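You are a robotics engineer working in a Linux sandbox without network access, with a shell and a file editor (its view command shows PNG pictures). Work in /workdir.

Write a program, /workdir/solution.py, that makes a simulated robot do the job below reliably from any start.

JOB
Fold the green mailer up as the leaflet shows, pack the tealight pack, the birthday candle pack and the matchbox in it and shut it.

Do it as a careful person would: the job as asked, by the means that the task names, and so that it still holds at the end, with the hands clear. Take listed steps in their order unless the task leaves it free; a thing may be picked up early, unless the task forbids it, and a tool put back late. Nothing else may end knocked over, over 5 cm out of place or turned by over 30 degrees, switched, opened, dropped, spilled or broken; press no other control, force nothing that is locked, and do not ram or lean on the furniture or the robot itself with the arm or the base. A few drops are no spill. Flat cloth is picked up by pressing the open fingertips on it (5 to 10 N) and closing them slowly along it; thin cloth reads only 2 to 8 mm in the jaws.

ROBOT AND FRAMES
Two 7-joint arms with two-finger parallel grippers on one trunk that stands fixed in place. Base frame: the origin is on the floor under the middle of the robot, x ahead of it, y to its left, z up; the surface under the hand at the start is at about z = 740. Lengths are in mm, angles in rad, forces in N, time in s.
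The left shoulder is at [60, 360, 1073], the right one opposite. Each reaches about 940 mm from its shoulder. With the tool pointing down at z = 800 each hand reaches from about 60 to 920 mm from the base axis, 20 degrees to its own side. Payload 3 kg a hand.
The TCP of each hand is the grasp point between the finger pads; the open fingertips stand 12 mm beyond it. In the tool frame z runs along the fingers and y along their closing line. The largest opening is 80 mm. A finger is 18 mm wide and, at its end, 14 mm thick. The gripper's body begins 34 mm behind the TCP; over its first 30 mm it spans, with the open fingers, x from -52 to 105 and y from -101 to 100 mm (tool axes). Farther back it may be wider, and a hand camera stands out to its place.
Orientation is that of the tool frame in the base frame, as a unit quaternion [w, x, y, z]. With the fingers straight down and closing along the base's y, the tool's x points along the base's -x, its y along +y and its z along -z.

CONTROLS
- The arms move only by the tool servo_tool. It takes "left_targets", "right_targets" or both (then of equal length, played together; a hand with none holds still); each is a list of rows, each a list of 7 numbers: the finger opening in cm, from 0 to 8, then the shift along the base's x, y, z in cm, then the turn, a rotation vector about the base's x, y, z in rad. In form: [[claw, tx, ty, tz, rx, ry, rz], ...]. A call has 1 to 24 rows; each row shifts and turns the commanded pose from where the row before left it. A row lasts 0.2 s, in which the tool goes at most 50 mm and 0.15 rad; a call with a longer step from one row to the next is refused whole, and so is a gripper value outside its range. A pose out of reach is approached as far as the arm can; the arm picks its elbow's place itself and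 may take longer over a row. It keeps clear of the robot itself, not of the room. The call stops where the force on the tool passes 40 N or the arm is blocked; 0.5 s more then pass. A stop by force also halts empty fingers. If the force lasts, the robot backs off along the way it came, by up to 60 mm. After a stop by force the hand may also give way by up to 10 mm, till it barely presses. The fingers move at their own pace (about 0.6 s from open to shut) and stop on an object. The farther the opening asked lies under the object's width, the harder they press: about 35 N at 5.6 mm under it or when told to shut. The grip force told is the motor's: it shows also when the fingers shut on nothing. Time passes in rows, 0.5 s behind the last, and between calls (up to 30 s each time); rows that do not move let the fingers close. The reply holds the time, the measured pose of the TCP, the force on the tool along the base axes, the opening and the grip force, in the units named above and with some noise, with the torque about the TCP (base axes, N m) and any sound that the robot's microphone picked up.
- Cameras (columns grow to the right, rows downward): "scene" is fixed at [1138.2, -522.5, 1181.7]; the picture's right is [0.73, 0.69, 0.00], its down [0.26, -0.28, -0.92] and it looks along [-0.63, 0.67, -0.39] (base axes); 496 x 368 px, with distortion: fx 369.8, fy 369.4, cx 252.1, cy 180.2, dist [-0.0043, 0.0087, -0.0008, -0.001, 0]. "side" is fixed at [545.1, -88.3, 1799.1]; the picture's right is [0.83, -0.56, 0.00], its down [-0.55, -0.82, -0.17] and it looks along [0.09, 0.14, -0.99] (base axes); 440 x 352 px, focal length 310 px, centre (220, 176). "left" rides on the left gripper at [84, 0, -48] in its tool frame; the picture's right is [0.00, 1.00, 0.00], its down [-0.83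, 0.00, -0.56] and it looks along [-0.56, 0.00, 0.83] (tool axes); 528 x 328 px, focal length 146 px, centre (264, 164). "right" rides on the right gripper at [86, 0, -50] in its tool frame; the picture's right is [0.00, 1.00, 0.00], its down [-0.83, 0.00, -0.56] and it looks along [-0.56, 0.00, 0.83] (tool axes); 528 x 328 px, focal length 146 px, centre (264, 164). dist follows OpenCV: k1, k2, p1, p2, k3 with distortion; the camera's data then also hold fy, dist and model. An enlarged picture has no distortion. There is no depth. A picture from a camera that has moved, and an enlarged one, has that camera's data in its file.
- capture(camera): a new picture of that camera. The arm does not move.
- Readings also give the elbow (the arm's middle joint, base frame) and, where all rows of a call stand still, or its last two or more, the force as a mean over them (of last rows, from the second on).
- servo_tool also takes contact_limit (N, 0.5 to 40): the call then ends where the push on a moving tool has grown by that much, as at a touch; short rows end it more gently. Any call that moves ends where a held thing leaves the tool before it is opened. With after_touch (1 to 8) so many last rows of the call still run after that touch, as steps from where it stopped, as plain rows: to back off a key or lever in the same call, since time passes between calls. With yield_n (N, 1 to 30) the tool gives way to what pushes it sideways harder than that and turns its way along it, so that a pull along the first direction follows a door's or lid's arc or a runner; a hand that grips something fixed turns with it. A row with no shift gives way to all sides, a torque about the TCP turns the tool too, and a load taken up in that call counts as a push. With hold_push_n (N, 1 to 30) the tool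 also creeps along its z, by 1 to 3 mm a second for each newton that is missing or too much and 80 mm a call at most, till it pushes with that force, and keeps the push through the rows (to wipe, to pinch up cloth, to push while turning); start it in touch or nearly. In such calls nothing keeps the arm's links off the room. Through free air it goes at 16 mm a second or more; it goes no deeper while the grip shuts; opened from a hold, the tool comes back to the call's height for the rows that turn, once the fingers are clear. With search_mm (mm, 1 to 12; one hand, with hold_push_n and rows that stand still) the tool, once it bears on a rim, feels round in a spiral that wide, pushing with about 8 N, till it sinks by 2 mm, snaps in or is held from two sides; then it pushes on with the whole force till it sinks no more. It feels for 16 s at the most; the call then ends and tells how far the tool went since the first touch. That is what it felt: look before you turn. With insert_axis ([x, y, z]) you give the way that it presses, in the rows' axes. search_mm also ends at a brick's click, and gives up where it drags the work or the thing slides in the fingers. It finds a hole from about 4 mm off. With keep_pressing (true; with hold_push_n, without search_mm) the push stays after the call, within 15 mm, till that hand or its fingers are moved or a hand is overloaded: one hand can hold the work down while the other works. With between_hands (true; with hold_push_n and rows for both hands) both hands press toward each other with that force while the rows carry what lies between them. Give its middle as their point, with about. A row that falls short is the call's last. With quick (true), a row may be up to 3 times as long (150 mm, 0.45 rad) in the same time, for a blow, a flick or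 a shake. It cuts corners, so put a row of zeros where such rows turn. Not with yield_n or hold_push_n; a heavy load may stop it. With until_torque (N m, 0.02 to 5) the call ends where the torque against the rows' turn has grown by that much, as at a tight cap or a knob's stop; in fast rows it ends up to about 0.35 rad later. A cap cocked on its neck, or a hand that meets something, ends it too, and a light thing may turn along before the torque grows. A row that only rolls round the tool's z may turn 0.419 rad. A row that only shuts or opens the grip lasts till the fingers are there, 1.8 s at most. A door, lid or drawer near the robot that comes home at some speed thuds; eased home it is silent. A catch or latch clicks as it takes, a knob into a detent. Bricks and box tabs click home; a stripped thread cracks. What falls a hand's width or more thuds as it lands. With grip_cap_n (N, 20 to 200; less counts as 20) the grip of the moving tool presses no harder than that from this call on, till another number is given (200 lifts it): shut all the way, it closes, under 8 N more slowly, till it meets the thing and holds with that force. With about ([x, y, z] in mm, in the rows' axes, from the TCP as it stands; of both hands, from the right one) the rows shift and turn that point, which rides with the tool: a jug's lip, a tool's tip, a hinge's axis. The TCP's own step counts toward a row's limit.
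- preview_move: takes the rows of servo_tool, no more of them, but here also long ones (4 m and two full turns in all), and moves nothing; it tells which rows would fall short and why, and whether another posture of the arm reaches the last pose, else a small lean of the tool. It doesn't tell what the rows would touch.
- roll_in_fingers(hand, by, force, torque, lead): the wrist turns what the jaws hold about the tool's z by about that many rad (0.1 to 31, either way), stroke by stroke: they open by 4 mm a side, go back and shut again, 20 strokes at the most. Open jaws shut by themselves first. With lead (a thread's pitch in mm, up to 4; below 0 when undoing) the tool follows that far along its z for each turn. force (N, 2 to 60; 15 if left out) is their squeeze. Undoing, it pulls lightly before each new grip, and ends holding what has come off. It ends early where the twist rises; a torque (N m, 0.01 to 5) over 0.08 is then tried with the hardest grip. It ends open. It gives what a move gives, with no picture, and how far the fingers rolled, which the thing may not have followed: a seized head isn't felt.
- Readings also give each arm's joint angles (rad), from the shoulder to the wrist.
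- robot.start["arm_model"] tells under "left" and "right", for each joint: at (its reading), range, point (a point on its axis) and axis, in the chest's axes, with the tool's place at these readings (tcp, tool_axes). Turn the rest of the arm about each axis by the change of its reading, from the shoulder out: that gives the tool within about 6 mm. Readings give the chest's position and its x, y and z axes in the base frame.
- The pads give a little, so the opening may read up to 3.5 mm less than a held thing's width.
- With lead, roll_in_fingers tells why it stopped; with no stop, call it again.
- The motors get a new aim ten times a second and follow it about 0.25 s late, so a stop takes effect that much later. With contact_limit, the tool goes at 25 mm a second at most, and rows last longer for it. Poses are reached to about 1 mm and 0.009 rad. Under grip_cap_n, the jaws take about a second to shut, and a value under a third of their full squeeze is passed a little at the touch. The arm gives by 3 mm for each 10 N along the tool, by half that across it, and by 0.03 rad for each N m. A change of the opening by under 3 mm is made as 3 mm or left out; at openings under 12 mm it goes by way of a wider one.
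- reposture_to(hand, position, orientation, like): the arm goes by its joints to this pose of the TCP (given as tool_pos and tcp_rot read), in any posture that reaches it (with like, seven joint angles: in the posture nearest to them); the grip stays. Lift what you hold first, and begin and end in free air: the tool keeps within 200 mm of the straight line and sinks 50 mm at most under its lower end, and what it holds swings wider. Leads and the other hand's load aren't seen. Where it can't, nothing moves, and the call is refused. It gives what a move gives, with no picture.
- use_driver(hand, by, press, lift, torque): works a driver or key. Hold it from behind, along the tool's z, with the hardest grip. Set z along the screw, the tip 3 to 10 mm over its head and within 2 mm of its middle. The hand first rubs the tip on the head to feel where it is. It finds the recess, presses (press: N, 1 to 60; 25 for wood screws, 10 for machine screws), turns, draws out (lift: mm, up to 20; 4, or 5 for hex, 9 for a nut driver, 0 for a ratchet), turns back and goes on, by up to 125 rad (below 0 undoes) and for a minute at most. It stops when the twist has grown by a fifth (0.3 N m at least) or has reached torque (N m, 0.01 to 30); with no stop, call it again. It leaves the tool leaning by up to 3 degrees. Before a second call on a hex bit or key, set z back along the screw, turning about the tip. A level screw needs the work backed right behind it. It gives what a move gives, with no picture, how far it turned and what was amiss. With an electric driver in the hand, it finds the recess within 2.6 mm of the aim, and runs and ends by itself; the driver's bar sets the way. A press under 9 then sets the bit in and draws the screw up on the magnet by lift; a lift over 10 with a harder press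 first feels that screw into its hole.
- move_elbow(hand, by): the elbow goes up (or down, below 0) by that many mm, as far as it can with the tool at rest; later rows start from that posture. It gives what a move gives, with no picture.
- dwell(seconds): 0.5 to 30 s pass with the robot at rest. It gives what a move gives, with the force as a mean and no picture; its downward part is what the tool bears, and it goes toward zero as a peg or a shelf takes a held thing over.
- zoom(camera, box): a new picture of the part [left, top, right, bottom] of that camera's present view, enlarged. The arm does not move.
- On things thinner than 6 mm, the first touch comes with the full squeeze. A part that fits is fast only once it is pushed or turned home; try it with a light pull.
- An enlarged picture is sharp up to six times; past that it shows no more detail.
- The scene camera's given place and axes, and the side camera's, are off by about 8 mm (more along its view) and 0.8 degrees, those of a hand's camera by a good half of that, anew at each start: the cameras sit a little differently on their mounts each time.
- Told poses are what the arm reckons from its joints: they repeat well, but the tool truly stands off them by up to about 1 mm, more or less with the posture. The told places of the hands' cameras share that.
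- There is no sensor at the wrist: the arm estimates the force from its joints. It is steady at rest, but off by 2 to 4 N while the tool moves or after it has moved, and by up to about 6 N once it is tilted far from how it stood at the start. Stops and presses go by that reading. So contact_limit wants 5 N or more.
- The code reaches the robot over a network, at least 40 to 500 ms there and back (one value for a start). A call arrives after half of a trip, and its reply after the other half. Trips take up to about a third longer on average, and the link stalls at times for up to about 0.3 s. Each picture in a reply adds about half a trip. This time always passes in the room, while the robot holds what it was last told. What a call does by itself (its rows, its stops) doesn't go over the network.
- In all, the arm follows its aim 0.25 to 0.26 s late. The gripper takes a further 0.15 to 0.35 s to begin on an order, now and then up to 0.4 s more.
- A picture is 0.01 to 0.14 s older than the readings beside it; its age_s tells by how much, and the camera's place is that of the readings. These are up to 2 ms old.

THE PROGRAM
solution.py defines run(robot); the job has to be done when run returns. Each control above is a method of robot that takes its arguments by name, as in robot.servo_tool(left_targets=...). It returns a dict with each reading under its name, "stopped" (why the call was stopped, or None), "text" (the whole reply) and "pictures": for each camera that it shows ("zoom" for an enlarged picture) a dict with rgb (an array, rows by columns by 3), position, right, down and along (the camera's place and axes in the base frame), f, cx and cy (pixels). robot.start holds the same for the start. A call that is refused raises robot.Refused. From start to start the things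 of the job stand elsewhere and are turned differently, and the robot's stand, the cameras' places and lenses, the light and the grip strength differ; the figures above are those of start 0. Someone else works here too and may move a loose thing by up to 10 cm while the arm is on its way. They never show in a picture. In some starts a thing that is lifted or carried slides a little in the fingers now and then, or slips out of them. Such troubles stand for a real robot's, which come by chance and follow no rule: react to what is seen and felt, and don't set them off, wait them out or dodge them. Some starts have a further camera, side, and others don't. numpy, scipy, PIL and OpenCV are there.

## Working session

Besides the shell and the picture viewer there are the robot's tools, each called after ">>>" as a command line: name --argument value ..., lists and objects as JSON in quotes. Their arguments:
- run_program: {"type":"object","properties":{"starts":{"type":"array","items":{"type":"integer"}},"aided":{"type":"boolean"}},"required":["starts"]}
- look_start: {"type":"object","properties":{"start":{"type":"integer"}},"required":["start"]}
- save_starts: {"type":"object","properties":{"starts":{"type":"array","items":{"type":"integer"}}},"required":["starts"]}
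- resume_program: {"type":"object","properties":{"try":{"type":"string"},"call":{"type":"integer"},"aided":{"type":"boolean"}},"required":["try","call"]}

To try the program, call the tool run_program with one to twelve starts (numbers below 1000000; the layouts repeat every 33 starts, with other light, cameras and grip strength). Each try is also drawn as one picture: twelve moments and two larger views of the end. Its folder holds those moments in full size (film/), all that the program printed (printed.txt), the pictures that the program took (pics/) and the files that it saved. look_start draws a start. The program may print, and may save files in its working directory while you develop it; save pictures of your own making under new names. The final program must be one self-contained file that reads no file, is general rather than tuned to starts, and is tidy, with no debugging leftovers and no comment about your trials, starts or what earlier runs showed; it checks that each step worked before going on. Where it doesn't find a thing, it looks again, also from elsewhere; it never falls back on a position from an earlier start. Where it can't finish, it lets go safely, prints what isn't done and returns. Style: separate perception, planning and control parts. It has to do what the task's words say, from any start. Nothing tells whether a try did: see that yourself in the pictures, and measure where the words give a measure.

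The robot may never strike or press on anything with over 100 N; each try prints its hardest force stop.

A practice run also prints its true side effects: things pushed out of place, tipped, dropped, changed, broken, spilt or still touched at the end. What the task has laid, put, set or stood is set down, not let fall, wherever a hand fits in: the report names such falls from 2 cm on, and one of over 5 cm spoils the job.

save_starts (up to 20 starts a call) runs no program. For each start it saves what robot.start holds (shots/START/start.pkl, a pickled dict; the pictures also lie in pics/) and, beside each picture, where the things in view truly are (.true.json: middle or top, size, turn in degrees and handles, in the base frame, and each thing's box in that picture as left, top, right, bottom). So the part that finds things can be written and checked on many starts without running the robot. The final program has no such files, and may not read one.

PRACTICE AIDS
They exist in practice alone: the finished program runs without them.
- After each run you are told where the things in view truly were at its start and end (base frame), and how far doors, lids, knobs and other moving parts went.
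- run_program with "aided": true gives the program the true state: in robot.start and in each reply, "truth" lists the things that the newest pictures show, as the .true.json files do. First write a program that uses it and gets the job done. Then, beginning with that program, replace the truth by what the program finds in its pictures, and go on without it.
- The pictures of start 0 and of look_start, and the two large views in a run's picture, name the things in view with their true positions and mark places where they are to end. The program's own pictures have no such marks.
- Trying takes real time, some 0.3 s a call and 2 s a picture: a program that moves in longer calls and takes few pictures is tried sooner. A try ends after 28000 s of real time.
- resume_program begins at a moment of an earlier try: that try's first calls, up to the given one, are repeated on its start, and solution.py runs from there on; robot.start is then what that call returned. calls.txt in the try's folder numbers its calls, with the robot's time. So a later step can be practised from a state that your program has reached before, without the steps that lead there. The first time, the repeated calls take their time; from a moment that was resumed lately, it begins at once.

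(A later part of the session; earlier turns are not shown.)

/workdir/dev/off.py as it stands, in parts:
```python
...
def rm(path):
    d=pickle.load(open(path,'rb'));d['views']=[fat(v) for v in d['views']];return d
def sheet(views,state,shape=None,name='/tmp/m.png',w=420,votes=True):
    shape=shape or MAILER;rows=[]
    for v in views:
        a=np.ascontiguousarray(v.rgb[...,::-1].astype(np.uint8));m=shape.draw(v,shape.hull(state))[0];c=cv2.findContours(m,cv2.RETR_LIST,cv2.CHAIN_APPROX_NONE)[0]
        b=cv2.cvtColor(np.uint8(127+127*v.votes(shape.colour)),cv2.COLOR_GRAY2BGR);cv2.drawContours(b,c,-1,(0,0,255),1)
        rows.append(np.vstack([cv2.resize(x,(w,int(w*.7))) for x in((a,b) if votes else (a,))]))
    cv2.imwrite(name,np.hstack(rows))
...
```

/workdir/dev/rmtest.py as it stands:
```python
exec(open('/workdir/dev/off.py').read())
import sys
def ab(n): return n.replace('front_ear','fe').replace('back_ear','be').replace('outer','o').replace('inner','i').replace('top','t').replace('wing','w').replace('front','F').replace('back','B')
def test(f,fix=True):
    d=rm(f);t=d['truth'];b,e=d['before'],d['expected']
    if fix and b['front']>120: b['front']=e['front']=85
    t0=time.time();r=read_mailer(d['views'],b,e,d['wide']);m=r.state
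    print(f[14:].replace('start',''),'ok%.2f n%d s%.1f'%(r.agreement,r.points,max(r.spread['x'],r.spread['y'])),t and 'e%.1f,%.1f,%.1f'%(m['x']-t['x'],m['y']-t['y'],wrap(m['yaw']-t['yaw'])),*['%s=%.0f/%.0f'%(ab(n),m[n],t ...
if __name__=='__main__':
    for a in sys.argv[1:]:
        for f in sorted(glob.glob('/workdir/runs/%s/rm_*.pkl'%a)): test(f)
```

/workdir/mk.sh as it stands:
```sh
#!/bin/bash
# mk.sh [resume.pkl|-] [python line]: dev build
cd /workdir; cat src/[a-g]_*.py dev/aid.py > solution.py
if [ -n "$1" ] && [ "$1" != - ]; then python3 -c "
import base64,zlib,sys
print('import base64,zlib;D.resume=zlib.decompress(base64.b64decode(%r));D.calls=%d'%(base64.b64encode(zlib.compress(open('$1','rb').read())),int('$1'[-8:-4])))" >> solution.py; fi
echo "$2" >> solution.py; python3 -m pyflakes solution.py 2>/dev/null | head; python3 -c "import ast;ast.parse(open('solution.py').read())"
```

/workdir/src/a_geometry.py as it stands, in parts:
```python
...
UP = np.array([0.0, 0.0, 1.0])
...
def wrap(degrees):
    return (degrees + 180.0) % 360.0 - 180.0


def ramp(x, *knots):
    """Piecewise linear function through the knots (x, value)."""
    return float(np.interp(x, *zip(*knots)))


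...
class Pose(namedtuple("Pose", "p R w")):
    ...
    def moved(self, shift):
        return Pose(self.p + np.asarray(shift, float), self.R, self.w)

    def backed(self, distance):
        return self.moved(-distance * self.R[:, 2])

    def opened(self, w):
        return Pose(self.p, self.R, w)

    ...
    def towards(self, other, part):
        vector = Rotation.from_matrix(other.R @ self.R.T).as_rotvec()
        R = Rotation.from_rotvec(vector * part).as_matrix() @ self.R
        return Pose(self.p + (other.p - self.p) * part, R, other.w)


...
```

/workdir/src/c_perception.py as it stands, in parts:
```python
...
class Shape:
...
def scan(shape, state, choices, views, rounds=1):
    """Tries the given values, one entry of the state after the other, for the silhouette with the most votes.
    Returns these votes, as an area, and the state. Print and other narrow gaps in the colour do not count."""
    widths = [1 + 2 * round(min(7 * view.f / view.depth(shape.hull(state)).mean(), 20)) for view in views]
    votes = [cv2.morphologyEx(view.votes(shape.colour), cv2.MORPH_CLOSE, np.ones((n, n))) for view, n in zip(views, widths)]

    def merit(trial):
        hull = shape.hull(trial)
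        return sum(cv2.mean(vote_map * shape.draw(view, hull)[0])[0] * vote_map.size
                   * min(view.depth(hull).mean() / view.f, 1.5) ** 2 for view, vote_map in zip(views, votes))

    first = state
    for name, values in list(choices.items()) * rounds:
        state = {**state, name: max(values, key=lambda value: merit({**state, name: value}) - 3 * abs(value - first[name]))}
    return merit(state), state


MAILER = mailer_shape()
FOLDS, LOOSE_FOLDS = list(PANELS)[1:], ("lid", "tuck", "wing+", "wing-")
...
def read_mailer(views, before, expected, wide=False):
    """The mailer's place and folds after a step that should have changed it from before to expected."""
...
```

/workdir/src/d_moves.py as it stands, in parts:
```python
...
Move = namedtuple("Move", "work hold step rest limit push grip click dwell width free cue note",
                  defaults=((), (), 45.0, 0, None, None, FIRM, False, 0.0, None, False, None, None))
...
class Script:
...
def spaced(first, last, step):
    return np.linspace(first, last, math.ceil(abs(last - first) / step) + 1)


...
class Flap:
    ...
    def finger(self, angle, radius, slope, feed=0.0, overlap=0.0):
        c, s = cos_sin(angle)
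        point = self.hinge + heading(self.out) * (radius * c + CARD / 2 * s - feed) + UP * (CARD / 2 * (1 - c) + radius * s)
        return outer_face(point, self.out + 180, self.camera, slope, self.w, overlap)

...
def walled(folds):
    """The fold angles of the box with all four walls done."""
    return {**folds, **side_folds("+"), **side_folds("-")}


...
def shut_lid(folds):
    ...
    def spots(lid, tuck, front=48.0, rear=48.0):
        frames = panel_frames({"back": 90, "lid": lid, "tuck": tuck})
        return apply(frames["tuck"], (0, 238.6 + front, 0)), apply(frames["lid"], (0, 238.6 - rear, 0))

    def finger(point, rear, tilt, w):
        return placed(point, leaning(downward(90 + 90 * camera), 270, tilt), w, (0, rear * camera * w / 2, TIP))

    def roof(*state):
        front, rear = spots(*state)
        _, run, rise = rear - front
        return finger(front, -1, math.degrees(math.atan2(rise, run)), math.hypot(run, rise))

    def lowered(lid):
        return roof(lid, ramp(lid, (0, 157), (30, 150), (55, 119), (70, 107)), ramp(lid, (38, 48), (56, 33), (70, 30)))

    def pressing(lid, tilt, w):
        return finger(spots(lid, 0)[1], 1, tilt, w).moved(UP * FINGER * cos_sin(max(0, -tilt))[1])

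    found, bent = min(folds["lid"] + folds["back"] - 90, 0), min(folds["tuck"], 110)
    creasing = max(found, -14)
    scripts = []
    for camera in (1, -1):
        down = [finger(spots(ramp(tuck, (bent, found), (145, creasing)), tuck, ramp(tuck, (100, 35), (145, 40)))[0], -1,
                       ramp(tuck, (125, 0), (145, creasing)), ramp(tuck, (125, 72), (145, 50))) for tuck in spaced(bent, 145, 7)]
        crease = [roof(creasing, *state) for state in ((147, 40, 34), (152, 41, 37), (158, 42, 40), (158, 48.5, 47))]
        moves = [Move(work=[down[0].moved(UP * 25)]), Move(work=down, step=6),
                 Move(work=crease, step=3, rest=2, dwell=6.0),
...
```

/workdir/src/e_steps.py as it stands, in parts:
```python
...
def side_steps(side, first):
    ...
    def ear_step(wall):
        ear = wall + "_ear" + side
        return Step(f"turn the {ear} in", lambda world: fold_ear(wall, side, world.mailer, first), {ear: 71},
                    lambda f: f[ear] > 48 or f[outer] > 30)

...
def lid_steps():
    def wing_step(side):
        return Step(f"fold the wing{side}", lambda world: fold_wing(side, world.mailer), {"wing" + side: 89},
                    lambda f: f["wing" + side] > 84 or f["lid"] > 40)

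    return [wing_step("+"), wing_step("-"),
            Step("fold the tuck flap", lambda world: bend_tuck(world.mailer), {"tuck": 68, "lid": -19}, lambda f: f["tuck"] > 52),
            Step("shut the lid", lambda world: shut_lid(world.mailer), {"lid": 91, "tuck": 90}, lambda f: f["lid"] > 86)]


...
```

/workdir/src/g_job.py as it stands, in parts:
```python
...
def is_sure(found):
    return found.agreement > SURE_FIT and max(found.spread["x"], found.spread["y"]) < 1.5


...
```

>>> resume_program --try "082_start8" --call 627 --aided true

```text
start 8: the program ran to its end; ended at 1121 s after 45 calls; force stops 0; side effects: none; picture: runs/084_start8/film.png
truly, at the start (base frame, mm): green mailer middle [536.0, 137.0, 741.0], turned -71.0 degrees; tealight pack middle [744.0, -168.0, 749.0], turned 167.0 degrees; green mailer inside top [540.0, 139.0, 743.0], turned -71.0 degrees; birthday candle pack middle [743.0, -15.0, 748.0], turned 124.0 degrees; matchbox middle [812.0, 34.0, 748.0], turned 137.0 degrees; green mailer left back ear middle [586.0, 272.0, 741.0], turned to 0.0 degrees (shut 90.0, open 0.0); green mailer left wall top middle [486.0, 286.0, 741.0], turned to 0.0 degrees (shut 90.0, open 0.0); green mailer left outer wall middle [498.0, 252.0, 741.0], turned to -0.0 degrees (shut 90.0, open 0.0); green mailer left inner wall middle [475.0, 319.0, 741.0], turned to 0.0 degrees (shut 90.0, open 0.0); green mailer left lid wing middle [676.0, 292.0, 741.0], turned to 0.0 degrees (shut 90.0, open 0.0); green mailer back wall middle [623.0, 167.0, 741.0], turned to -0.0 degrees (shut 90.0, open 0.0); green mailer right inner wall middle [598.0, -45.0, 741.0], turned to 0.0 degrees (shut 90.0, open 0.0); green mailer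 left front ear middle [415.0, 214.0, 741.0], turned to -0.0 degrees (shut 90.0, open 0.0); green mailer right wall top middle [587.0, -11.0, 741.0], turned to 0.0 degrees (shut 90.0, open 0.0); green mailer lid middle [708.0, 196.0, 741.0], turned to -0.0 degrees (shut 90.0, open 0.0); green mailer right outer wall middle [575.0, 23.0, 741.0], turned to -0.0 degrees (shut 90.0, open 0.0)
truly, at the end (base frame, mm): green mailer middle [501.0, 118.0, 741.0], turned -75.0 degrees; tealight pack middle [511.0, 96.0, 752.0], turned 15.0 degrees; green mailer inside top [505.0, 119.0, 743.0], turned -75.0 degrees; birthday candle pack middle [496.0, 144.0, 751.0], turned 15.0 degrees; matchbox middle [506.0, 95.0, 770.0], turned 18.0 degrees; green mailer lid middle [501.0, 118.0, 804.0], turned to 91.1 degrees (shut 90.0, open 0.0); green mailer right wall top middle [524.0, 36.0, 807.0], turned to 83.4 degrees (shut 90.0, open 0.0); green mailer left wall top middle [478.0, 201.0, 807.0], turned to 88.7 degrees (shut 90.0, open 0.0); green mailer right lid wing middle [522.0, 44.0, 780.0], turned to 89.1 degrees (shut 90.0, open 0.0); green mailer tuck flap middle [449.0, 104.0, 773.0], turned to 94.2 degrees (shut 90.0, open 0.0); green mailer front wall middle [444.0, 103.0, 774.0], turned to 89.4 degrees (shut 90.0, open 0.0); green mailer left lid wing middle [481.0, 193.0, 780.0], turned to 89.1 degrees (shut 90.0, open 0.0); green mailer back wall middle [557.0, 134.0, 774.0], turned to 91.2 degrees (shut 90.0, open 0.0); green mailer right inner wall middle [523.0, 40.0, 775.0], turned to 95.9 degrees (shut 90.0, open 0.0); green mailer left inner wall middle [479.0, 197.0, 775.0], turned to 90.7 degrees (shut 90.0, open 0.0); green mailer right outer wall middle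 [524.0, 33.0, 774.0], turned to 89.6 degrees (shut 90.0, open 0.0)
truly, parts that move: green mailer left back ear turns from 90 (shut) to 0 (open) degrees: 0 at the start, 0 to 0 on the way, 0 at the end; green mailer left wall top turns from 90 (shut) to 0 (open) degrees: 0 at the start, 0 to 88.8 on the way, 88.7 at the end; green mailer left outer wall turns from 90 (shut) to 0 (open) degrees: -0 at the start, -0 to 89.6 on the way, 89.6 at the end; green mailer left inner wall turns from 90 (shut) to 0 (open) degrees: 0 at the start, 0 to 90.7 on the way, 90.7 at the end; green mailer left lid wing turns from 90 (shut) to 0 (open) degrees: 0 at the start, 0 to 89.1 on the way, 89.1 at the end; green mailer back wall turns from 90 (shut) to 0 (open) degrees: -0 at the start, -0 to 91.2 on the way, 91.2 at the end; green mailer right inner wall turns from 90 (shut) to 0 (open) degrees: 0 at the start, 0 to 95.9 on the way, 95.9 at the end; green mailer left front ear turns from 90 (shut) to 0 (open) degrees: -0 at the start, -0 to -0 on the way, -0 at the end
  #646 in lid=64.2 tuck=125.7 t+=83.5 i+=95.9 [ -0.8 -10.9] -0 l[-0.2  0.8  4.1] r[ 0.2  0.7 -0.9] w 49.8 60.2
  #649 apart lid=62.8 tuck=109.1 t+=83.5 i+=95.9 [ -1.2 -13.9] -0 l[-0.6  0.4  2. ] r[ 0.1  0.5 -1. ] w 65.8 60.2
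  #652 low lid=81.7 tuck=97.6 t+=83.5 i+=95.9 [ -0.7 -16.1] -0 l[-4.3 -0.2  1.8] r[-0.2  0.6 -1.5] w 65.4 60.2
  #656 level lid=87.7 tuck=93.9 t+=83.5 i+=95.9 [ -1.9 -11.7] -1 l[-1.4  1.1  0. ] r[-0.3 -0.2 -0.9] w 21.8 60.2
  #659 p16 lid=91.5 tuck=93.7 t+=83.5 i+=95.9 [ -1.6 -11.7] -0 l[-7.2 -1.5 14.9] r[-0.2 -0.1 -1. ] w 21.6 60.2
  #663 shut lid=91.5 tuck=94.0 t+=83.4 i+=95.9 [ -1.6 -11.7] -0 l[-7.7 -5.  27.7] r[-0.2 -0.1 -1. ] w 21.1 60.2
  #666 up2 lid=91.3 tuck=94.2 t+=83.4 i+=95.9 [ -1.4 -11.3] 0 l[-6.7  0.8 19.1] r[-1.   0.5 -1.5] w 21.8 60.2
#631 shut lid l1.0 ok0.61 e-1,-1,0 lid=88/91 tuck=95 t+=90/83 fe-=90 be-=90
```

```bash
cd /workdir && python3 - <<'E'
p='src/d_moves.py';s=open(p).read()
a=s.index("    found, bent = min(folds[\"lid\"]")
s=s[:a]+'''    def from_upright():
        found, bent = min(folds["lid"] + folds["back"] - 90, 0), min(folds["tuck"], 110)
        creasing = max(found, -14)
        down = [finger(spots(ramp(tuck, (bent, found), (145, creasing)), tuck, ramp(tuck, (100, 35), (145, 40)))[0], -1,
                       ramp(tuck, (125, 0), (145, creasing)), ramp(tuck, (125, 72), (145, 50))) for tuck in spaced(bent, 145, 7)]
        crease = [roof(creasing, *state) for state in ((147, 40, 34), (152, 41, 37), (158, 42, 40), (158, 48.5, 47))]
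        return [Move(work=[down[0].moved(UP * 25)]), Move(work=down, step=6), Move(work=crease, step=3, rest=2, dwell=6.0),
                Move(work=[lowered(lid) for lid in spaced(creasing + 3, 38, 3)], step=6),
                Move(work=[lowered(lid) for lid in spaced(38, 56, 3)], step=5)]

    def from_half_open():
        lid = min(folds["lid"], 56)
        astride = roof(folds["lid"], folds["tuck"], ramp(lid, (38, 48), (56, 33)))
        return [Move(work=[astride.opened(80).backed(45)]), Move(work=[astride.opened(80)], step=8),
                Move(work=[astride.opened(w) for w in spaced(80, astride.w, 5)] + [astride.towards(lowered(lid), 0.5)], step=4),
                Move(work=[lowered(lid) for lid in spaced(lid, 56, 3)], step=4, rest=2)]

    def tucking():
        return [Move(work=[lowered(lid) for lid in spaced(56, 70, 2)], step=3, limit=15.0, note="in"),
                Move(work=[pressing(70, 16, w) for w in spaced(lowered(70).w, 66, 4)], step=4, rest=2),
                Move(work=[pressing(lid, ramp(lid, (70, 16), (76, 0), (88, -16)), 66) for lid in spaced(70, 88, 2)],
                     step=4, limit=20.0, note="low"),
                Move(work=[pressing(88, -16, w) for w in spaced(66, 22, 4)], step=4, rest=2),
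                Move(work=[pressing(88, tilt, 22) for tilt in spaced(-16, 0, 4)], step=4)]

    scripts = []
    for camera in (1, -1):
        shut = pressing(90, 0, 22)
        if folds["lid"] > 66:
            moves = [Move(work=[shut.moved(UP * 65)]), Move(work=[shut.moved(UP * 3)], step=3, limit=20.0)]
        else:
            moves = (from_half_open() if folds["lid"] > 20 else from_upright()) + tucking()
        moves += [Move(work=[shut], push=16.0, rest=12), Move(work=[shut], push=29.0, rest=15, dwell=6.0, note="shut"),
                  Move(work=[shut.moved(UP * 2), shut.moved(UP * 12)], step=2), Move(work=[shut.moved(UP * 40)], step=10)]
        scripts.append(Script(moves, [walled(folds)]))
    return scripts


'''
open(p,'w').write(s)
p='src/e_steps.py';s=open(p).read()
s=s.replace('''lambda f: f["lid"] > 86)]''','''
                 lambda f: f["lid"] > 84 and f["tuck"] > 70)]''').replace('''{"lid": 91, "tuck": 90}, \n''','''{"lid": 91, "tuck": 92},\n''')
s=s.replace("f[ear] > 48","f[ear] > 35").replace('''f["wing" + side] > 84 or f["lid"] > 40''','''f["wing" + side] > 83 or f["tuck"] > 52''')
open(p,'w').write(s)
p='src/c_perception.py';s=open(p).read()
s=s.replace("- 3 * abs(value - first[name])","- 6 * abs(value - first[name])")
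open(p,'w').write(s)
E
./mk.sh
```

```text
(no output)
```

>>> run_program --starts '[0,1,2,6]' --aided true

```text
start 0: the program ran to its end; ended at 594 s after 369 calls; force stops 0; side effects: none; picture: runs/085_start0/film.png
truly, at the start (base frame, mm): green mailer middle [518.0, 186.0, 741.0], turned -23.0 degrees; tealight pack middle [647.0, -114.0, 749.0], turned 82.0 degrees; green mailer inside top [519.0, 190.0, 743.0], turned -23.0 degrees; birthday candle pack middle [774.0, -51.0, 748.0], turned -132.0 degrees; matchbox middle [760.0, 27.0, 748.0], turned -127.0 degrees; green mailer back wall middle [553.0, 270.0, 741.0], turned to -0.0 degrees (shut 90.0, open 0.0); green mailer left back ear middle [450.0, 312.0, 741.0], turned to 0.0 degrees (shut 90.0, open 0.0); green mailer lid middle [588.0, 353.0, 741.0], turned to -0.0 degrees (shut 90.0, open 0.0); green mailer right back ear middle [655.0, 226.0, 741.0], turned to 0.0 degrees (shut 90.0, open 0.0); green mailer left outer wall middle [406.0, 233.0, 741.0], turned to -0.0 degrees (shut 90.0, open 0.0); green mailer left lid wing middle [495.0, 393.0, 741.0], turned to 0.0 degrees (shut 90.0, open 0.0); green mailer right outer wall middle [629.0, 139.0, 741.0], turned to -0.0 degrees (shut 90.0, open 0.0); green mailer right lid wing middle [681.0, 315.0, 741.0], turned to 0.0 degrees (shut 90.0, open 0.0); green mailer left wall top middle [373.0, 246.0, 741.0], turned to 0.0 degrees (shut 90.0, open 0.0); green mailer front wall middle [483.0, 102.0, 741.0], turned to 0.0 degrees (shut 90.0, open 0.0); green mailer right wall top middle [663.0, 125.0, 741.0], turned to 0.0 degrees (shut 90.0, open 0.0)
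truly, at the end (base frame, mm): green mailer middle [567.0, 59.0, 741.0], turned -84.0 degrees; tealight pack middle [661.0, -114.0, 749.0], turned 89.0 degrees; green mailer inside top [571.0, 59.0, 743.0], turned -84.0 degrees; birthday candle pack middle [774.0, -51.0, 748.0], turned -132.0 degrees; matchbox middle [760.0, 27.0, 748.0], turned -127.0 degrees; green mailer tuck flap middle [665.0, 69.0, 945.0], turned to -1.3 degrees (shut 90.0, open 0.0); green mailer left lid wing middle [611.0, 146.0, 869.0], turned to 76.5 degrees (shut 90.0, open 0.0); green mailer lid middle [642.0, 67.0, 862.0], turned to -12.1 degrees (shut 90.0, open 0.0); green mailer right lid wing middle [653.0, -34.0, 863.0], turned to 0.1 degrees (shut 90.0, open 0.0); green mailer right wall top middle [576.0, -26.0, 807.0], turned to 88.3 degrees (shut 90.0, open 0.0); green mailer left back ear middle [592.0, 155.0, 774.0], turned to 72.4 degrees (shut 90.0, open 0.0); green mailer left front ear middle [492.0, 162.0, 773.0], turned to -9.1 degrees (shut 90.0, open 0.0); green mailer right front ear middle [543.0, -30.0, 773.0], turned to 89.5 degrees (shut 90.0, open 0.0); green mailer right inner wall middle [575.0, -22.0, 775.0], turned to 91.1 degrees (shut 90.0, open 0.0); green mailer right outer wall middle [576.0, -30.0, 774.0], turned to 89.6 degrees (shut 90.0, open 0.0); green mailer front wall middle [508.0, 52.0, 774.0], turned to 89.7 degrees (shut 90.0, open 0.0)
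truly, parts that move: green mailer back wall turns from 90 (shut) to 0 (open) degrees: -0 at the start, -0 to 107.7 on the way, 86.9 at the end; green mailer left back ear turns from 90 (shut) to 0 (open) degrees: 0 at the start, -8.8 to 122.4 on the way, 72.4 at the end; green mailer lid turns from 90 (shut) to 0 (open) degrees: -0 at the start, -24.6 to 0.1 on the way, -12.1 at the end; green mailer right back ear turns from 90 (shut) to 0 (open) degrees: 0 at the start, -0.5 to 118.7 on the way, 89.5 at the end; green mailer left outer wall turns from 90 (shut) to 0 (open) degrees: -0 at the start, -0 to 5.7 on the way, 0 at the end; green mailer left lid wing turns from 90 (shut) to 0 (open) degrees: 0 at the start, 0 to 129.4 on the way, 76.5 at the end; green mailer right outer wall turns from 90 (shut) to 0 (open) degrees: -0 at the start, -1.6 to 90.4 on the way, 89.6 at the end; green mailer right lid wing turns from 90 (shut) to 0 (open) degrees: 0 at the start, 0 to 0.2 on the way, 0.1 at the end
survey p-1,2,-1 p-1,2,1 p-1,1,-0 e-0.3,0.5,0.1 ['scene', 'right', 'left', 'side']
#48 front r1.0 ok0.90 e-0,0,0 F=87
#79 >a wing r1.0 ok0.92 e-0,1,-0 at 534,150,-73
#98 a wing l0.8 ok0.91 e0,1,-0 w-=62
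#120 back l1.0 ok0.74 e-1,2,0 B=78 lid=-9/-11 w-=45/47
#148 >backE+ r1.1 ok0.77 e-1,0,-0 at 559,57,-86
#163 backE+ r1.0 ok0.82 e-0,1,0 be+=70
#184 frontE+ r1.1 ok0.79 e-1,0,0 fe+=90/75
#204 raise+ r1.0 ok0.72 e-1,1,-0 fe+=90/82 o+=47 t+=9/-0 i+=25/37
#237 roll+ r1.0 ok0.67 e1,0,0 B=91 be+=90 o+=90 t+=90 i+=90
#276 backE- l1.0 ok0.80 e-1,0,-0 be-=20/61 w-=63/74
#300 backE- l1.0 ok0.83 e0,0,-0 be-=23/68
#323 backE- l1.0 ok0.83 e-0,0,0 be-=24/72
#346 backE- l1.0 ok0.83 e-0,0,-0 be-=25/72
Stopped: could not turn the back_ear- in. Still to do: turn the back_ear- in, turn the front_ear- in, raise the side-, roll the side- in, pack the birthday candle pack, pack the tealight pack, pack the matchbox, fold the wing+, fold the wing-, fold the tuck flap, shut the lid.

start 1: the program ran to its end; ended at 637 s after 376 calls; force stops 0; side effects: none; picture: runs/085_start1/film.png
truly, at the start (base frame, mm): green mailer middle [487.0, 160.0, 741.0], turned -45.0 degrees; tealight pack middle [768.0, -180.0, 749.0], turned 103.0 degrees; green mailer inside top [490.0, 163.0, 743.0], turned -45.0 degrees; birthday candle pack middle [710.0, -76.0, 748.0], turned -157.0 degrees; matchbox middle [873.0, -143.0, 748.0], turned 173.0 degrees; green mailer left back ear middle [473.0, 303.0, 741.0], turned to 0.0 degrees (shut 90.0, open 0.0); green mailer left lid wing middle [545.0, 360.0, 741.0], turned to 0.0 degrees (shut 90.0, open 0.0); green mailer back wall middle [552.0, 225.0, 741.0], turned to -0.0 degrees (shut 90.0, open 0.0); green mailer lid middle [616.0, 288.0, 741.0], turned to -0.0 degrees (shut 90.0, open 0.0); green mailer left outer wall middle [402.0, 247.0, 741.0], turned to -0.0 degrees (shut 90.0, open 0.0); green mailer tuck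 flap middle [677.0, 348.0, 741.0], turned to -0.0 degrees (shut 90.0, open 0.0); green mailer left wall top middle [377.0, 272.0, 741.0], turned to 0.0 degrees (shut 90.0, open 0.0); green mailer right lid wing middle [687.0, 216.0, 741.0], turned to 0.0 degrees (shut 90.0, open 0.0); green mailer right back ear middle [629.0, 145.0, 741.0], turned to 0.0 degrees (shut 90.0, open 0.0); green mailer left inner wall middle [352.0, 297.0, 741.0], turned to 0.0 degrees (shut 90.0, open 0.0); green mailer left front ear middle [344.0, 176.0, 741.0], turned to -0.0 degrees (shut 90.0, open 0.0)
truly, at the end (base frame, mm): green mailer middle [558.0, 60.0, 741.0], turned -87.0 degrees; tealight pack middle [768.0, -180.0, 749.0], turned 103.0 degrees; green mailer inside top [562.0, 60.0, 743.0], turned -87.0 degrees; birthday candle pack middle [711.0, -76.0, 748.0], turned -157.0 degrees; matchbox middle [873.0, -143.0, 748.0], turned 173.0 degrees; green mailer tuck flap middle [657.0, 65.0, 945.0], turned to -1.2 degrees (shut 90.0, open 0.0); green mailer left lid wing middle [608.0, 146.0, 869.0], turned to 75.2 degrees (shut 90.0, open 0.0); green mailer lid middle [634.0, 64.0, 862.0], turned to -12.3 degrees (shut 90.0, open 0.0); green mailer right lid wing middle [639.0, -37.0, 863.0], turned to 1.3 degrees (shut 90.0, open 0.0); green mailer right wall top middle [562.0, -25.0, 807.0], turned to 87.8 degrees (shut 90.0, open 0.0); green mailer left back ear middle [589.0, 155.0, 774.0], turned to 71.7 degrees (shut 90.0, open 0.0); green mailer left front ear middle [489.0, 168.0, 773.0], turned to -9.2 degrees (shut 90.0, open 0.0); green mailer right front ear middle [529.0, -26.0, 773.0], turned to 89.5 degrees (shut 90.0, open 0.0); green mailer right inner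 wall middle [562.0, -21.0, 775.0], turned to 91.6 degrees (shut 90.0, open 0.0); green mailer right outer wall middle [562.0, -28.0, 774.0], turned to 89.6 degrees (shut 90.0, open 0.0); green mailer front wall middle [499.0, 57.0, 774.0], turned to 89.6 degrees (shut 90.0, open 0.0)
truly, parts that move: green mailer left back ear turns from 90 (shut) to 0 (open) degrees: 0 at the start, -9 to 121.6 on the way, 71.7 at the end; green mailer left lid wing turns from 90 (shut) to 0 (open) degrees: 0 at the start, 0 to 128.2 on the way, 75.2 at the end; green mailer back wall turns from 90 (shut) to 0 (open) degrees: -0 at the start, -0 to 106.5 on the way, 86.7 at the end; green mailer lid turns from 90 (shut) to 0 (open) degrees: -0 at the start, -25.1 to -0 on the way, -12.3 at the end; green mailer left outer wall turns from 90 (shut) to 0 (open) degrees: -0 at the start, -0 to 4.1 on the way, 0 at the end; green mailer tuck flap turns from 90 (shut) to 0 (open) degrees: -0 at the start, -10.5 to 0.1 on the way, -1.2 at the end; green mailer left wall top turns from 90 (shut) to 0 (open) degrees: 0 at the start, -0.3 to 0.8 on the way, -0.3 at the end; green mailer right lid wing turns from 90 (shut) to 0 (open) degrees: 0 at the start, 0 to 1.4 on the way, 1.3 at the end
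survey p-1,1,1 p-2,1,0 p-4,2,-1 e-0.6,0.3,-0.2 ['scene', 'right', 'left', 'side']
#50 front r1.0 ok0.93 e-0,-0,0 F=87
#81 >a wing r1.0 ok0.91 e-1,1,-0 at 534,91,-74
#100 a wing l0.9 ok0.88 e0,1,-0 w-=63
#122 back l0.7 ok0.90 e-1,0,0 B=78 lid=-9 w-=46
#150 backE+ r1.0 ok0.89 e-0,1,0 be+=78/69
#171 frontE+ r1.1 ok0.87 e-1,1,-0 fe+=72/76 be+=78/69
#190 raise+ r0.9 ok0.71 e0,1,0 fe+=72/83 be+=78/69 o+=45 t+=8/0 i+=28/35
#226 roll+ r1.0 ok0.67 e-1,-0,-0 B=91 fe+=90 be+=90 o+=90 t+=90/88 i+=90
#266 >backE- r1.1 ok0.81 e-1,1,-0 at 558,60,-86
#283 backE- l1.0 ok0.80 e-1,1,0 be-=20/70 w-=66/74
#307 backE- l1.0 ok0.78 e-1,1,-0 be-=24/72
#330 backE- l1.0 ok0.78 e-1,1,-0 be-=22/70
#353 backE- l1.0 ok0.80 e-1,1,-0 be-=25/72
Stopped: could not turn the back_ear- in. Still to do: turn the back_ear- in, turn the front_ear- in, raise the side-, roll the side- in, pack the birthday candle pack, pack the tealight pack, pack the matchbox, fold the wing+, fold the wing-, fold the tuck flap, shut the lid.

start 2: the program ran to its end; ended at 596 s after 380 calls; force stops 0; side effects: none; picture: runs/085_start2/film.png
truly, at the start (base frame, mm): green mailer middle [551.0, 177.0, 741.0], turned 125.0 degrees; tealight pack middle [676.0, -90.0, 749.0], turned 76.0 degrees; green mailer inside top [548.0, 175.0, 743.0], turned 125.0 degrees; birthday candle pack middle [767.0, -154.0, 748.0], turned -30.0 degrees; matchbox middle [852.0, 100.0, 748.0], turned 120.0 degrees; green mailer front wall middle [625.0, 230.0, 741.0], turned to 0.0 degrees (shut 90.0, open 0.0); green mailer right front ear middle [560.0, 320.0, 741.0], turned to -0.0 degrees (shut 90.0, open 0.0); green mailer right outer wall middle [481.0, 276.0, 741.0], turned to -0.0 degrees (shut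 90.0, open 0.0); green mailer right wall top middle [460.0, 305.0, 741.0], turned to -0.0 degrees (shut 90.0, open 0.0); green mailer left lid wing middle [461.0, -11.0, 741.0], turned to 0.0 degrees (shut 90.0, open 0.0); green mailer left back ear middle [542.0, 34.0, 741.0], turned to 0.0 degrees (shut 90.0, open 0.0); green mailer left front ear middle [689.0, 139.0, 741.0], turned to -0.0 degrees (shut 90.0, open 0.0); green mailer left inner wall middle [662.0, 21.0, 741.0], turned to 0.0 degrees (shut 90.0, open 0.0); green mailer right inner wall middle [439.0, 334.0, 741.0], turned to 0.0 degrees (shut 90.0, open 0.0); green mailer back wall middle [476.0, 124.0, 741.0], turned to -0.0 degrees (shut 90.0, open 0.0); green mailer right back ear middle [413.0, 216.0, 741.0], turned to -0.0 degrees (shut 90.0, open 0.0)
truly, at the end (base frame, mm): green mailer middle [566.0, 91.0, 741.0], turned -80.0 degrees; tealight pack middle [721.0, -19.0, 749.0], turned 74.0 degrees; green mailer inside top [570.0, 91.0, 743.0], turned -80.0 degrees; birthday candle pack middle [767.0, -154.0, 748.0], turned -30.0 degrees; matchbox middle [852.0, 100.0, 748.0], turned 120.0 degrees; green mailer left lid wing middle [607.0, 184.0, 869.0], turned to 72.8 degrees (shut 90.0, open 0.0); green mailer tuck flap middle [670.0, 110.0, 943.0], turned to -1.2 degrees (shut 90.0, open 0.0); green mailer lid middle [644.0, 105.0, 861.0], turned to -15.6 degrees (shut 90.0, open 0.0); green mailer right lid wing middle [662.0, 5.0, 862.0], turned to 1.2 degrees (shut 90.0, open 0.0); green mailer right wall top middle [581.0, 7.0, 807.0], turned to 88.5 degrees (shut 90.0, open 0.0); green mailer left back ear middle [583.0, 188.0, 774.0], turned to 72.7 degrees (shut 90.0, open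 0.0); green mailer left front ear middle [482.0, 188.0, 773.0], turned to -11.1 degrees (shut 90.0, open 0.0); green mailer right front ear middle [549.0, 1.0, 773.0], turned to 89.5 degrees (shut 90.0, open 0.0); green mailer right inner wall middle [581.0, 10.0, 775.0], turned to 90.9 degrees (shut 90.0, open 0.0); green mailer right outer wall middle [582.0, 3.0, 774.0], turned to 89.6 degrees (shut 90.0, open 0.0); green mailer front wall middle [508.0, 80.0, 774.0], turned to 89.7 degrees (shut 90.0, open 0.0)
truly, parts that move: green mailer front wall turns from 90 (shut) to 0 (open) degrees: 0 at the start, 0 to 147.8 on the way, 89.7 at the end; green mailer right front ear turns from 90 (shut) to 0 (open) degrees: -0 at the start, -27.1 to 134.4 on the way, 89.5 at the end; green mailer right outer wall turns from 90 (shut) to 0 (open) degrees: -0 at the start, -0 to 90.4 on the way, 89.6 at the end; green mailer right wall top turns from 90 (shut) to 0 (open) degrees: -0 at the start, -0.4 to 90.7 on the way, 88.5 at the end; green mailer left lid wing turns from 90 (shut) to 0 (open) degrees: 0 at the start, 0 to 126.9 on the way, 72.8 at the end; green mailer left back ear turns from 90 (shut) to 0 (open) degrees: 0 at the start, -18 to 122.8 on the way, 72.7 at the end; green mailer left front ear turns from 90 (shut) to 0 (open) degrees: -0 at the start, -27.1 to -0 on the way, -11.1 at the end; green mailer left inner wall turns from 90 (shut) to 0 (open) degrees: 0 at the start, 0 to 0.3 on the way, 0.2 at the end
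survey p-1,2,0 p-0,1,0 p-2,2,0 e-0.8,0.5,0.2 ['scene', 'right', 'left', 'side']
#56 front l1.0 ok0.91 e-0,1,0 F=86 fe+=1/-11 fe-=-9/-11
#87 >a wing l1.0 ok0.82 e-1,1,0 at 484,151,-74 fe+=-0/-11
#107 a wing l1.0 ok0.92 e-0,1,0 w-=63
#130 back l0.5 ok0.85 e-0,0,0 B=79 lid=-11/-14 w-=45
#158 >backE+ r1.1 ok0.87 e-0,1,0 at 559,90,-85
#174 backE+ r1.0 ok0.88 e-1,2,0 be+=75/69
#195 frontE+ r1.1 ok0.86 e-0,1,0 fe+=90/78
#215 raise+ r1.0 ok0.73 e-0,0,0 fe+=90/83 o+=47 t+=7/0 i+=28/37
#248 roll+ r1.0 ok0.75 e-1,1,-0 B=90 be+=90 o+=90 t+=90 i+=90
#287 backE- l1.0 ok0.80 e-0,1,0 be-=18/69 w-=66/69
#312 backE- l1.0 ok0.81 e-1,1,0 be-=20/68
#335 backE- l1.0 ok0.80 e-1,1,0 be-=21/72
#357 backE- l1.0 ok0.81 e-1,1,0 be-=22/73
Stopped: could not turn the back_ear- in. Still to do: turn the back_ear- in, turn the front_ear- in, raise the side-, roll the side- in, pack the birthday candle pack, pack the tealight pack, pack the matchbox, fold the wing+, fold the wing-, fold the tuck flap, shut the lid.

start 6: the program ran to its end; ended at 80 s after 59 calls; force stops 0; side effects: none; picture: runs/085_start6/film.png
truly, at the start (base frame, mm): green mailer middle [420.0, -220.0, 741.0], turned -75.0 degrees; tealight pack middle [364.0, -437.0, 749.0], turned -87.0 degrees; green mailer inside top [424.0, -219.0, 743.0], turned -75.0 degrees; birthday candle pack middle [401.0, -577.0, 748.0], turned -57.0 degrees; matchbox middle [500.0, -509.0, 748.0], turned -112.0 degrees; green mailer left back ear middle [478.0, -89.0, 741.0], turned to 0.0 degrees (shut 90.0, open 0.0); green mailer left lid wing middle [569.0, -75.0, 741.0], turned to 0.0 degrees (shut 90.0, open 0.0); green mailer left wall top middle [379.0, -68.0, 741.0], turned to 0.0 degrees (shut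 90.0, open 0.0); green mailer left outer wall middle [389.0, -103.0, 741.0], turned to -0.0 degrees (shut 90.0, open 0.0); green mailer left inner wall middle [370.0, -34.0, 741.0], turned to 0.0 degrees (shut 90.0, open 0.0); green mailer back wall middle [508.0, -196.0, 741.0], turned to -0.0 degrees (shut 90.0, open 0.0); green mailer right inner wall middle [470.0, -405.0, 741.0], turned to 0.0 degrees (shut 90.0, open 0.0); green mailer lid middle [595.0, -173.0, 741.0], turned to -0.0 degrees (shut 90.0, open 0.0); green mailer right wall top middle [461.0, -371.0, 741.0], turned to 0.0 degrees (shut 90.0, open 0.0); green mailer right front ear middle [362.0, -351.0, 741.0], turned to -0.0 degrees (shut 90.0, open 0.0); green mailer left front ear middle [304.0, -136.0, 741.0], turned to -0.0 degrees (shut 90.0, open 0.0)
truly, at the end (base frame, mm): green mailer middle [420.0, -220.0, 741.0], turned -75.0 degrees; tealight pack middle [364.0, -437.0, 749.0], turned -87.0 degrees; green mailer inside top [424.0, -219.0, 743.0], turned -75.0 degrees; birthday candle pack middle [401.0, -577.0, 748.0], turned -57.0 degrees; matchbox middle [500.0, -509.0, 748.0], turned -112.0 degrees
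truly, parts that move: green mailer left back ear turns from 90 (shut) to 0 (open) degrees: 0 at the start, 0 to 0 on the way, 0 at the end; green mailer left lid wing turns from 90 (shut) to 0 (open) degrees: 0 at the start, 0 to 0 on the way, 0 at the end; green mailer left wall top turns from 90 (shut) to 0 (open) degrees: 0 at the start, 0 to 0 on the way, 0 at the end; green mailer left outer wall turns from 90 (shut) to 0 (open) degrees: -0 at the start, -0 to -0 on the way, -0 at the end; green mailer left inner wall turns from 90 (shut) to 0 (open) degrees: 0 at the start, 0 to 0 on the way, 0 at the end; green mailer back wall turns from 90 (shut) to 0 (open) degrees: -0 at the start, -0 to -0 on the way, -0 at the end; green mailer right inner wall turns from 90 (shut) to 0 (open) degrees: 0 at the start, 0 to 0 on the way, 0 at the end; green mailer lid turns from 90 (shut) to 0 (open) degrees: -0 at the start, -0 to -0 on the way, -0 at the end
survey p1,2,0 p0,2,-0 p-1,3,0 e0.5,1.3,-0.1 ['scene', 'right', 'left', 'side']
#57 front
Stopped: reposture_to was refused: it found no way there; nothing moved. Still to do: stand the front wall up, stand the back wall up, turn the back_ear+ in, turn the front_ear+ in, raise the side+, roll the side+ in, turn the back_ear- in, turn the front_ear- in, raise the side-, roll the side- in, pack the birthday candle pack, pack the tealight pack, pack the matchbox, fold the wing+, fold the wing-, fold the tuck flap, shut the lid.
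```

```bash
cd /workdir; cat > /tmp/t.py <<'E'
__name__='x';exec(open('/workdir/dev/rmtest.py').read())
d,r=test('/workdir/runs/085_start1/rm_0307.pkl')
sheet(d['views'],{**d['expected'],**d['truth']},w=400)
for v in d['views']: print(v.camera,[int(scan(MAILER,{**r.state,'back_ear-':a},{},[v])[0]-scan(MAILER,{**r.state,'back_ear-':70},{},[v])[0]) for a in(-8,10,20,40,55,90)])
E
python3 /tmp/t.py; tail -4 runs/085_start6/calls.txt
```

```text
085_1/rm_0307.pkl ok0.80 n622 s0.4 e-0.8,1.3,0.1 be-=20/70 w-=66/74 0.4s
scene [-136, 29, 85, 87, 43, -71]
right [603, 800, 771, 520, 279, -374]
left [-1664, -457, -238, -220, -116, 217]
side [-21, 16, 14, 10, 5, -8]
55 72.3 s zoom
56 72.8 s zoom
57 73.2 s zoom
58 79.7 s reposture_to
```

View /tmp/m.png

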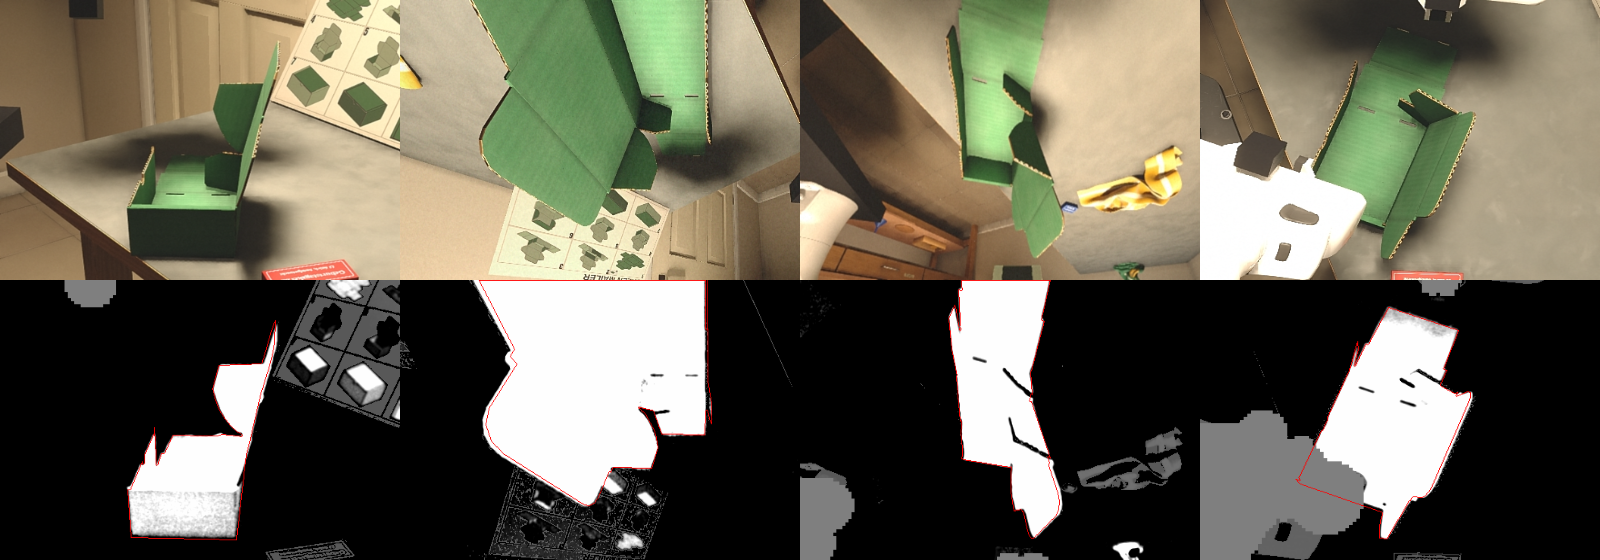

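```bash
cd /workdir && python3 - <<'E'
p='src/c_perception.py';s=open(p).read()
a=s.index("    Returns these votes, as an area");b=s.index("    def merit(trial)")
s=s[:a]+'''    Returns these votes, as an area, and the state. Print and other holes in the colour do not count."""
    votes = [view.votes(shape.colour) for view in views]
    votes = [np.where(ndimage.binary_fill_holes(vote_map > 0), np.maximum(vote_map, 0.5), vote_map) for vote_map in votes]

'''+s[b:]
open(p,'w').write(s)
E
cat > dev/rmall.py <<'E'
__name__='x';exec(open('/workdir/dev/rmtest.py').read())
n=0
for a in sys.argv[1:]:
  for f in sorted(glob.glob('/workdir/runs/%s/rm_*.pkl'%a)):
    d=rm(f);t=d['truth'];b,e=d['before'],d['expected'];r=read_mailer(d['views'],b,e,d['wide']);m=r.state;n+=1
    bad=['%s=%.0f/%.0f'%(ab(k),m[k],t[k]) for k in FOLDS if k in t and abs(m[k]-t[k])>(16 if k[:3] in('top','inn') or 'ear' in k and abs(e[k]-b[k])>8 else 25 if 'ear' in k else 9 if k[0]=='w' else 4)]
    if t and (math.hypot(m['x']-t['x'],m['y']-t['y'])>2.2 or abs(wrap(m['yaw']-t['yaw']))>1): bad.append('e%.1f,%.1f,%.1f'%(m['x']-t['x'],m['y']-t['y'],wrap(m['yaw']-t['yaw'])))
    if bad or not is_sure(r): print(f[14:-4].replace('start',''),'ok%.2f'%r.agreement,*bad)
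print(n)
E
python3 dev/rmall.py 079_start8 082_start8 084_start8 '085*'
```

```text
079_8/rm_0342 ok0.68 t-=3/20
082_8/rm_0627 ok0.59
082_8/rm_0652 ok0.60 tuck=91/101
082_8/rm_0655 ok0.62 lid=86/76 tuck=82/101
084_8/rm_0672 ok0.63 tuck=90/94
085_0/rm_0148 ok0.74 o+=7/2
085_0/rm_0163 ok0.75 o+=7/-0
085_0/rm_0300 ok0.80 be-=41/61
085_0/rm_0323 ok0.83 be-=23/68
085_0/rm_0346 ok0.83 be-=32/72
085_0/rm_0369 ok0.83 be-=32/72
085_1/rm_0307 ok0.80 be-=20/70
085_1/rm_0330 ok0.78 be-=24/72
085_1/rm_0353 ok0.78 be-=22/70
085_1/rm_0376 ok0.80 be-=22/72
085_2/rm_0312 ok0.80 be-=18/69
085_2/rm_0335 ok0.81 be-=20/68
085_2/rm_0357 ok0.80 be-=21/72
085_2/rm_0380 ok0.81 be-=22/73
65
```

```bash
cd /workdir && cat > /tmp/t.py <<'E'
__name__='x';exec(open('/workdir/dev/rmtest.py').read())
d,r=test('/workdir/runs/085_start1/rm_0307.pkl');print({ab(k):round(v) for k,v in d['before'].items() if abs(v)>1},{ab(k):round(v) for k,v in d['truth'].items() if abs(v)>1})
T={**d['expected'],**d['truth']}
for S in (r.state,T):
  for v in d['views']: print(v.camera,[int(scan(MAILER,{**S,'back_ear-':a},{},[v])[0]-scan(MAILER,{**S,'back_ear-':70},{},[v])[0]) for a in(-8,10,20,40,55,90)])
d,r=test('/workdir/runs/082_start8/rm_0655.pkl');T={**d['expected'],**d['truth']}
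for v in d['views']: print(v.camera,[int(scan(MAILER,{**T,'lid':a},{},[v])[0]-scan(MAILER,{**T,'lid':76},{},[v])[0]) for a in(60,70,80,85,91)])
d=rm('/workdir/runs/085_start1/rm_0307.pkl');sheet(d['views'][1:3],{**d['expected'],**d['truth'],'back_ear-':20},w=600)
E
python3 /tmp/t.py
```

```text
085_1/rm_0307.pkl ok0.80 n622 s0.4 e-0.8,1.3,0.1 be-=20/70 w-=66/74 0.4s
{'F': 89, 'B': 89, 'lid': -9, 'fe+': 90, 'be+': 90, 'o+': 90, 't+': 90, 'i+': 90, 'w+': 2, 'fe-': -9, 'o-': 1, 'w-': 51, 'x': 559, 'y': 61, 'yaw': -86} {'x': 559, 'y': 60, 'yaw': -86, 'be-': 70, 'w-': 74, 'lid': -12, 'tuck': -1, 'w+': 1, 'fe-': -9, 'F': 90, 'fe+': 90, 'i+': 92, 't+': 88, 'o+': 90}
scene [-78, 47, 1, -57, -25, -10]
right [532, 423, 356, 269, 149, -300]
left [-1654, -443, -224, -207, -110, 211]
side [-24, 15, 14, 10, 5, -8]
scene [-111, -1, -40, -41, -13, -53]
right [510, 425, 366, 285, 161, -329]
left [-1417, -341, -250, -190, -110, 182]
side [-21, 10, 10, 8, 4, -7]
082_8/rm_0655.pkl ok0.62 n973 s0.3 e0.8,0.0,-0.2 lid=86/76 tuck=82/101 t+=90/84 i+=90/96 w-=93/89 2.8s
scene [-1496, -518, -251, -545, -566]
side [-656, -207, 14, 14, 48]
left [-1817, -487, 173, 368, 625]
right [-2136, -727, -241, -373, -261]
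left [-329, -85, -17, -17, -17]
scene [-1535, -524, -234, -537, -545]
```

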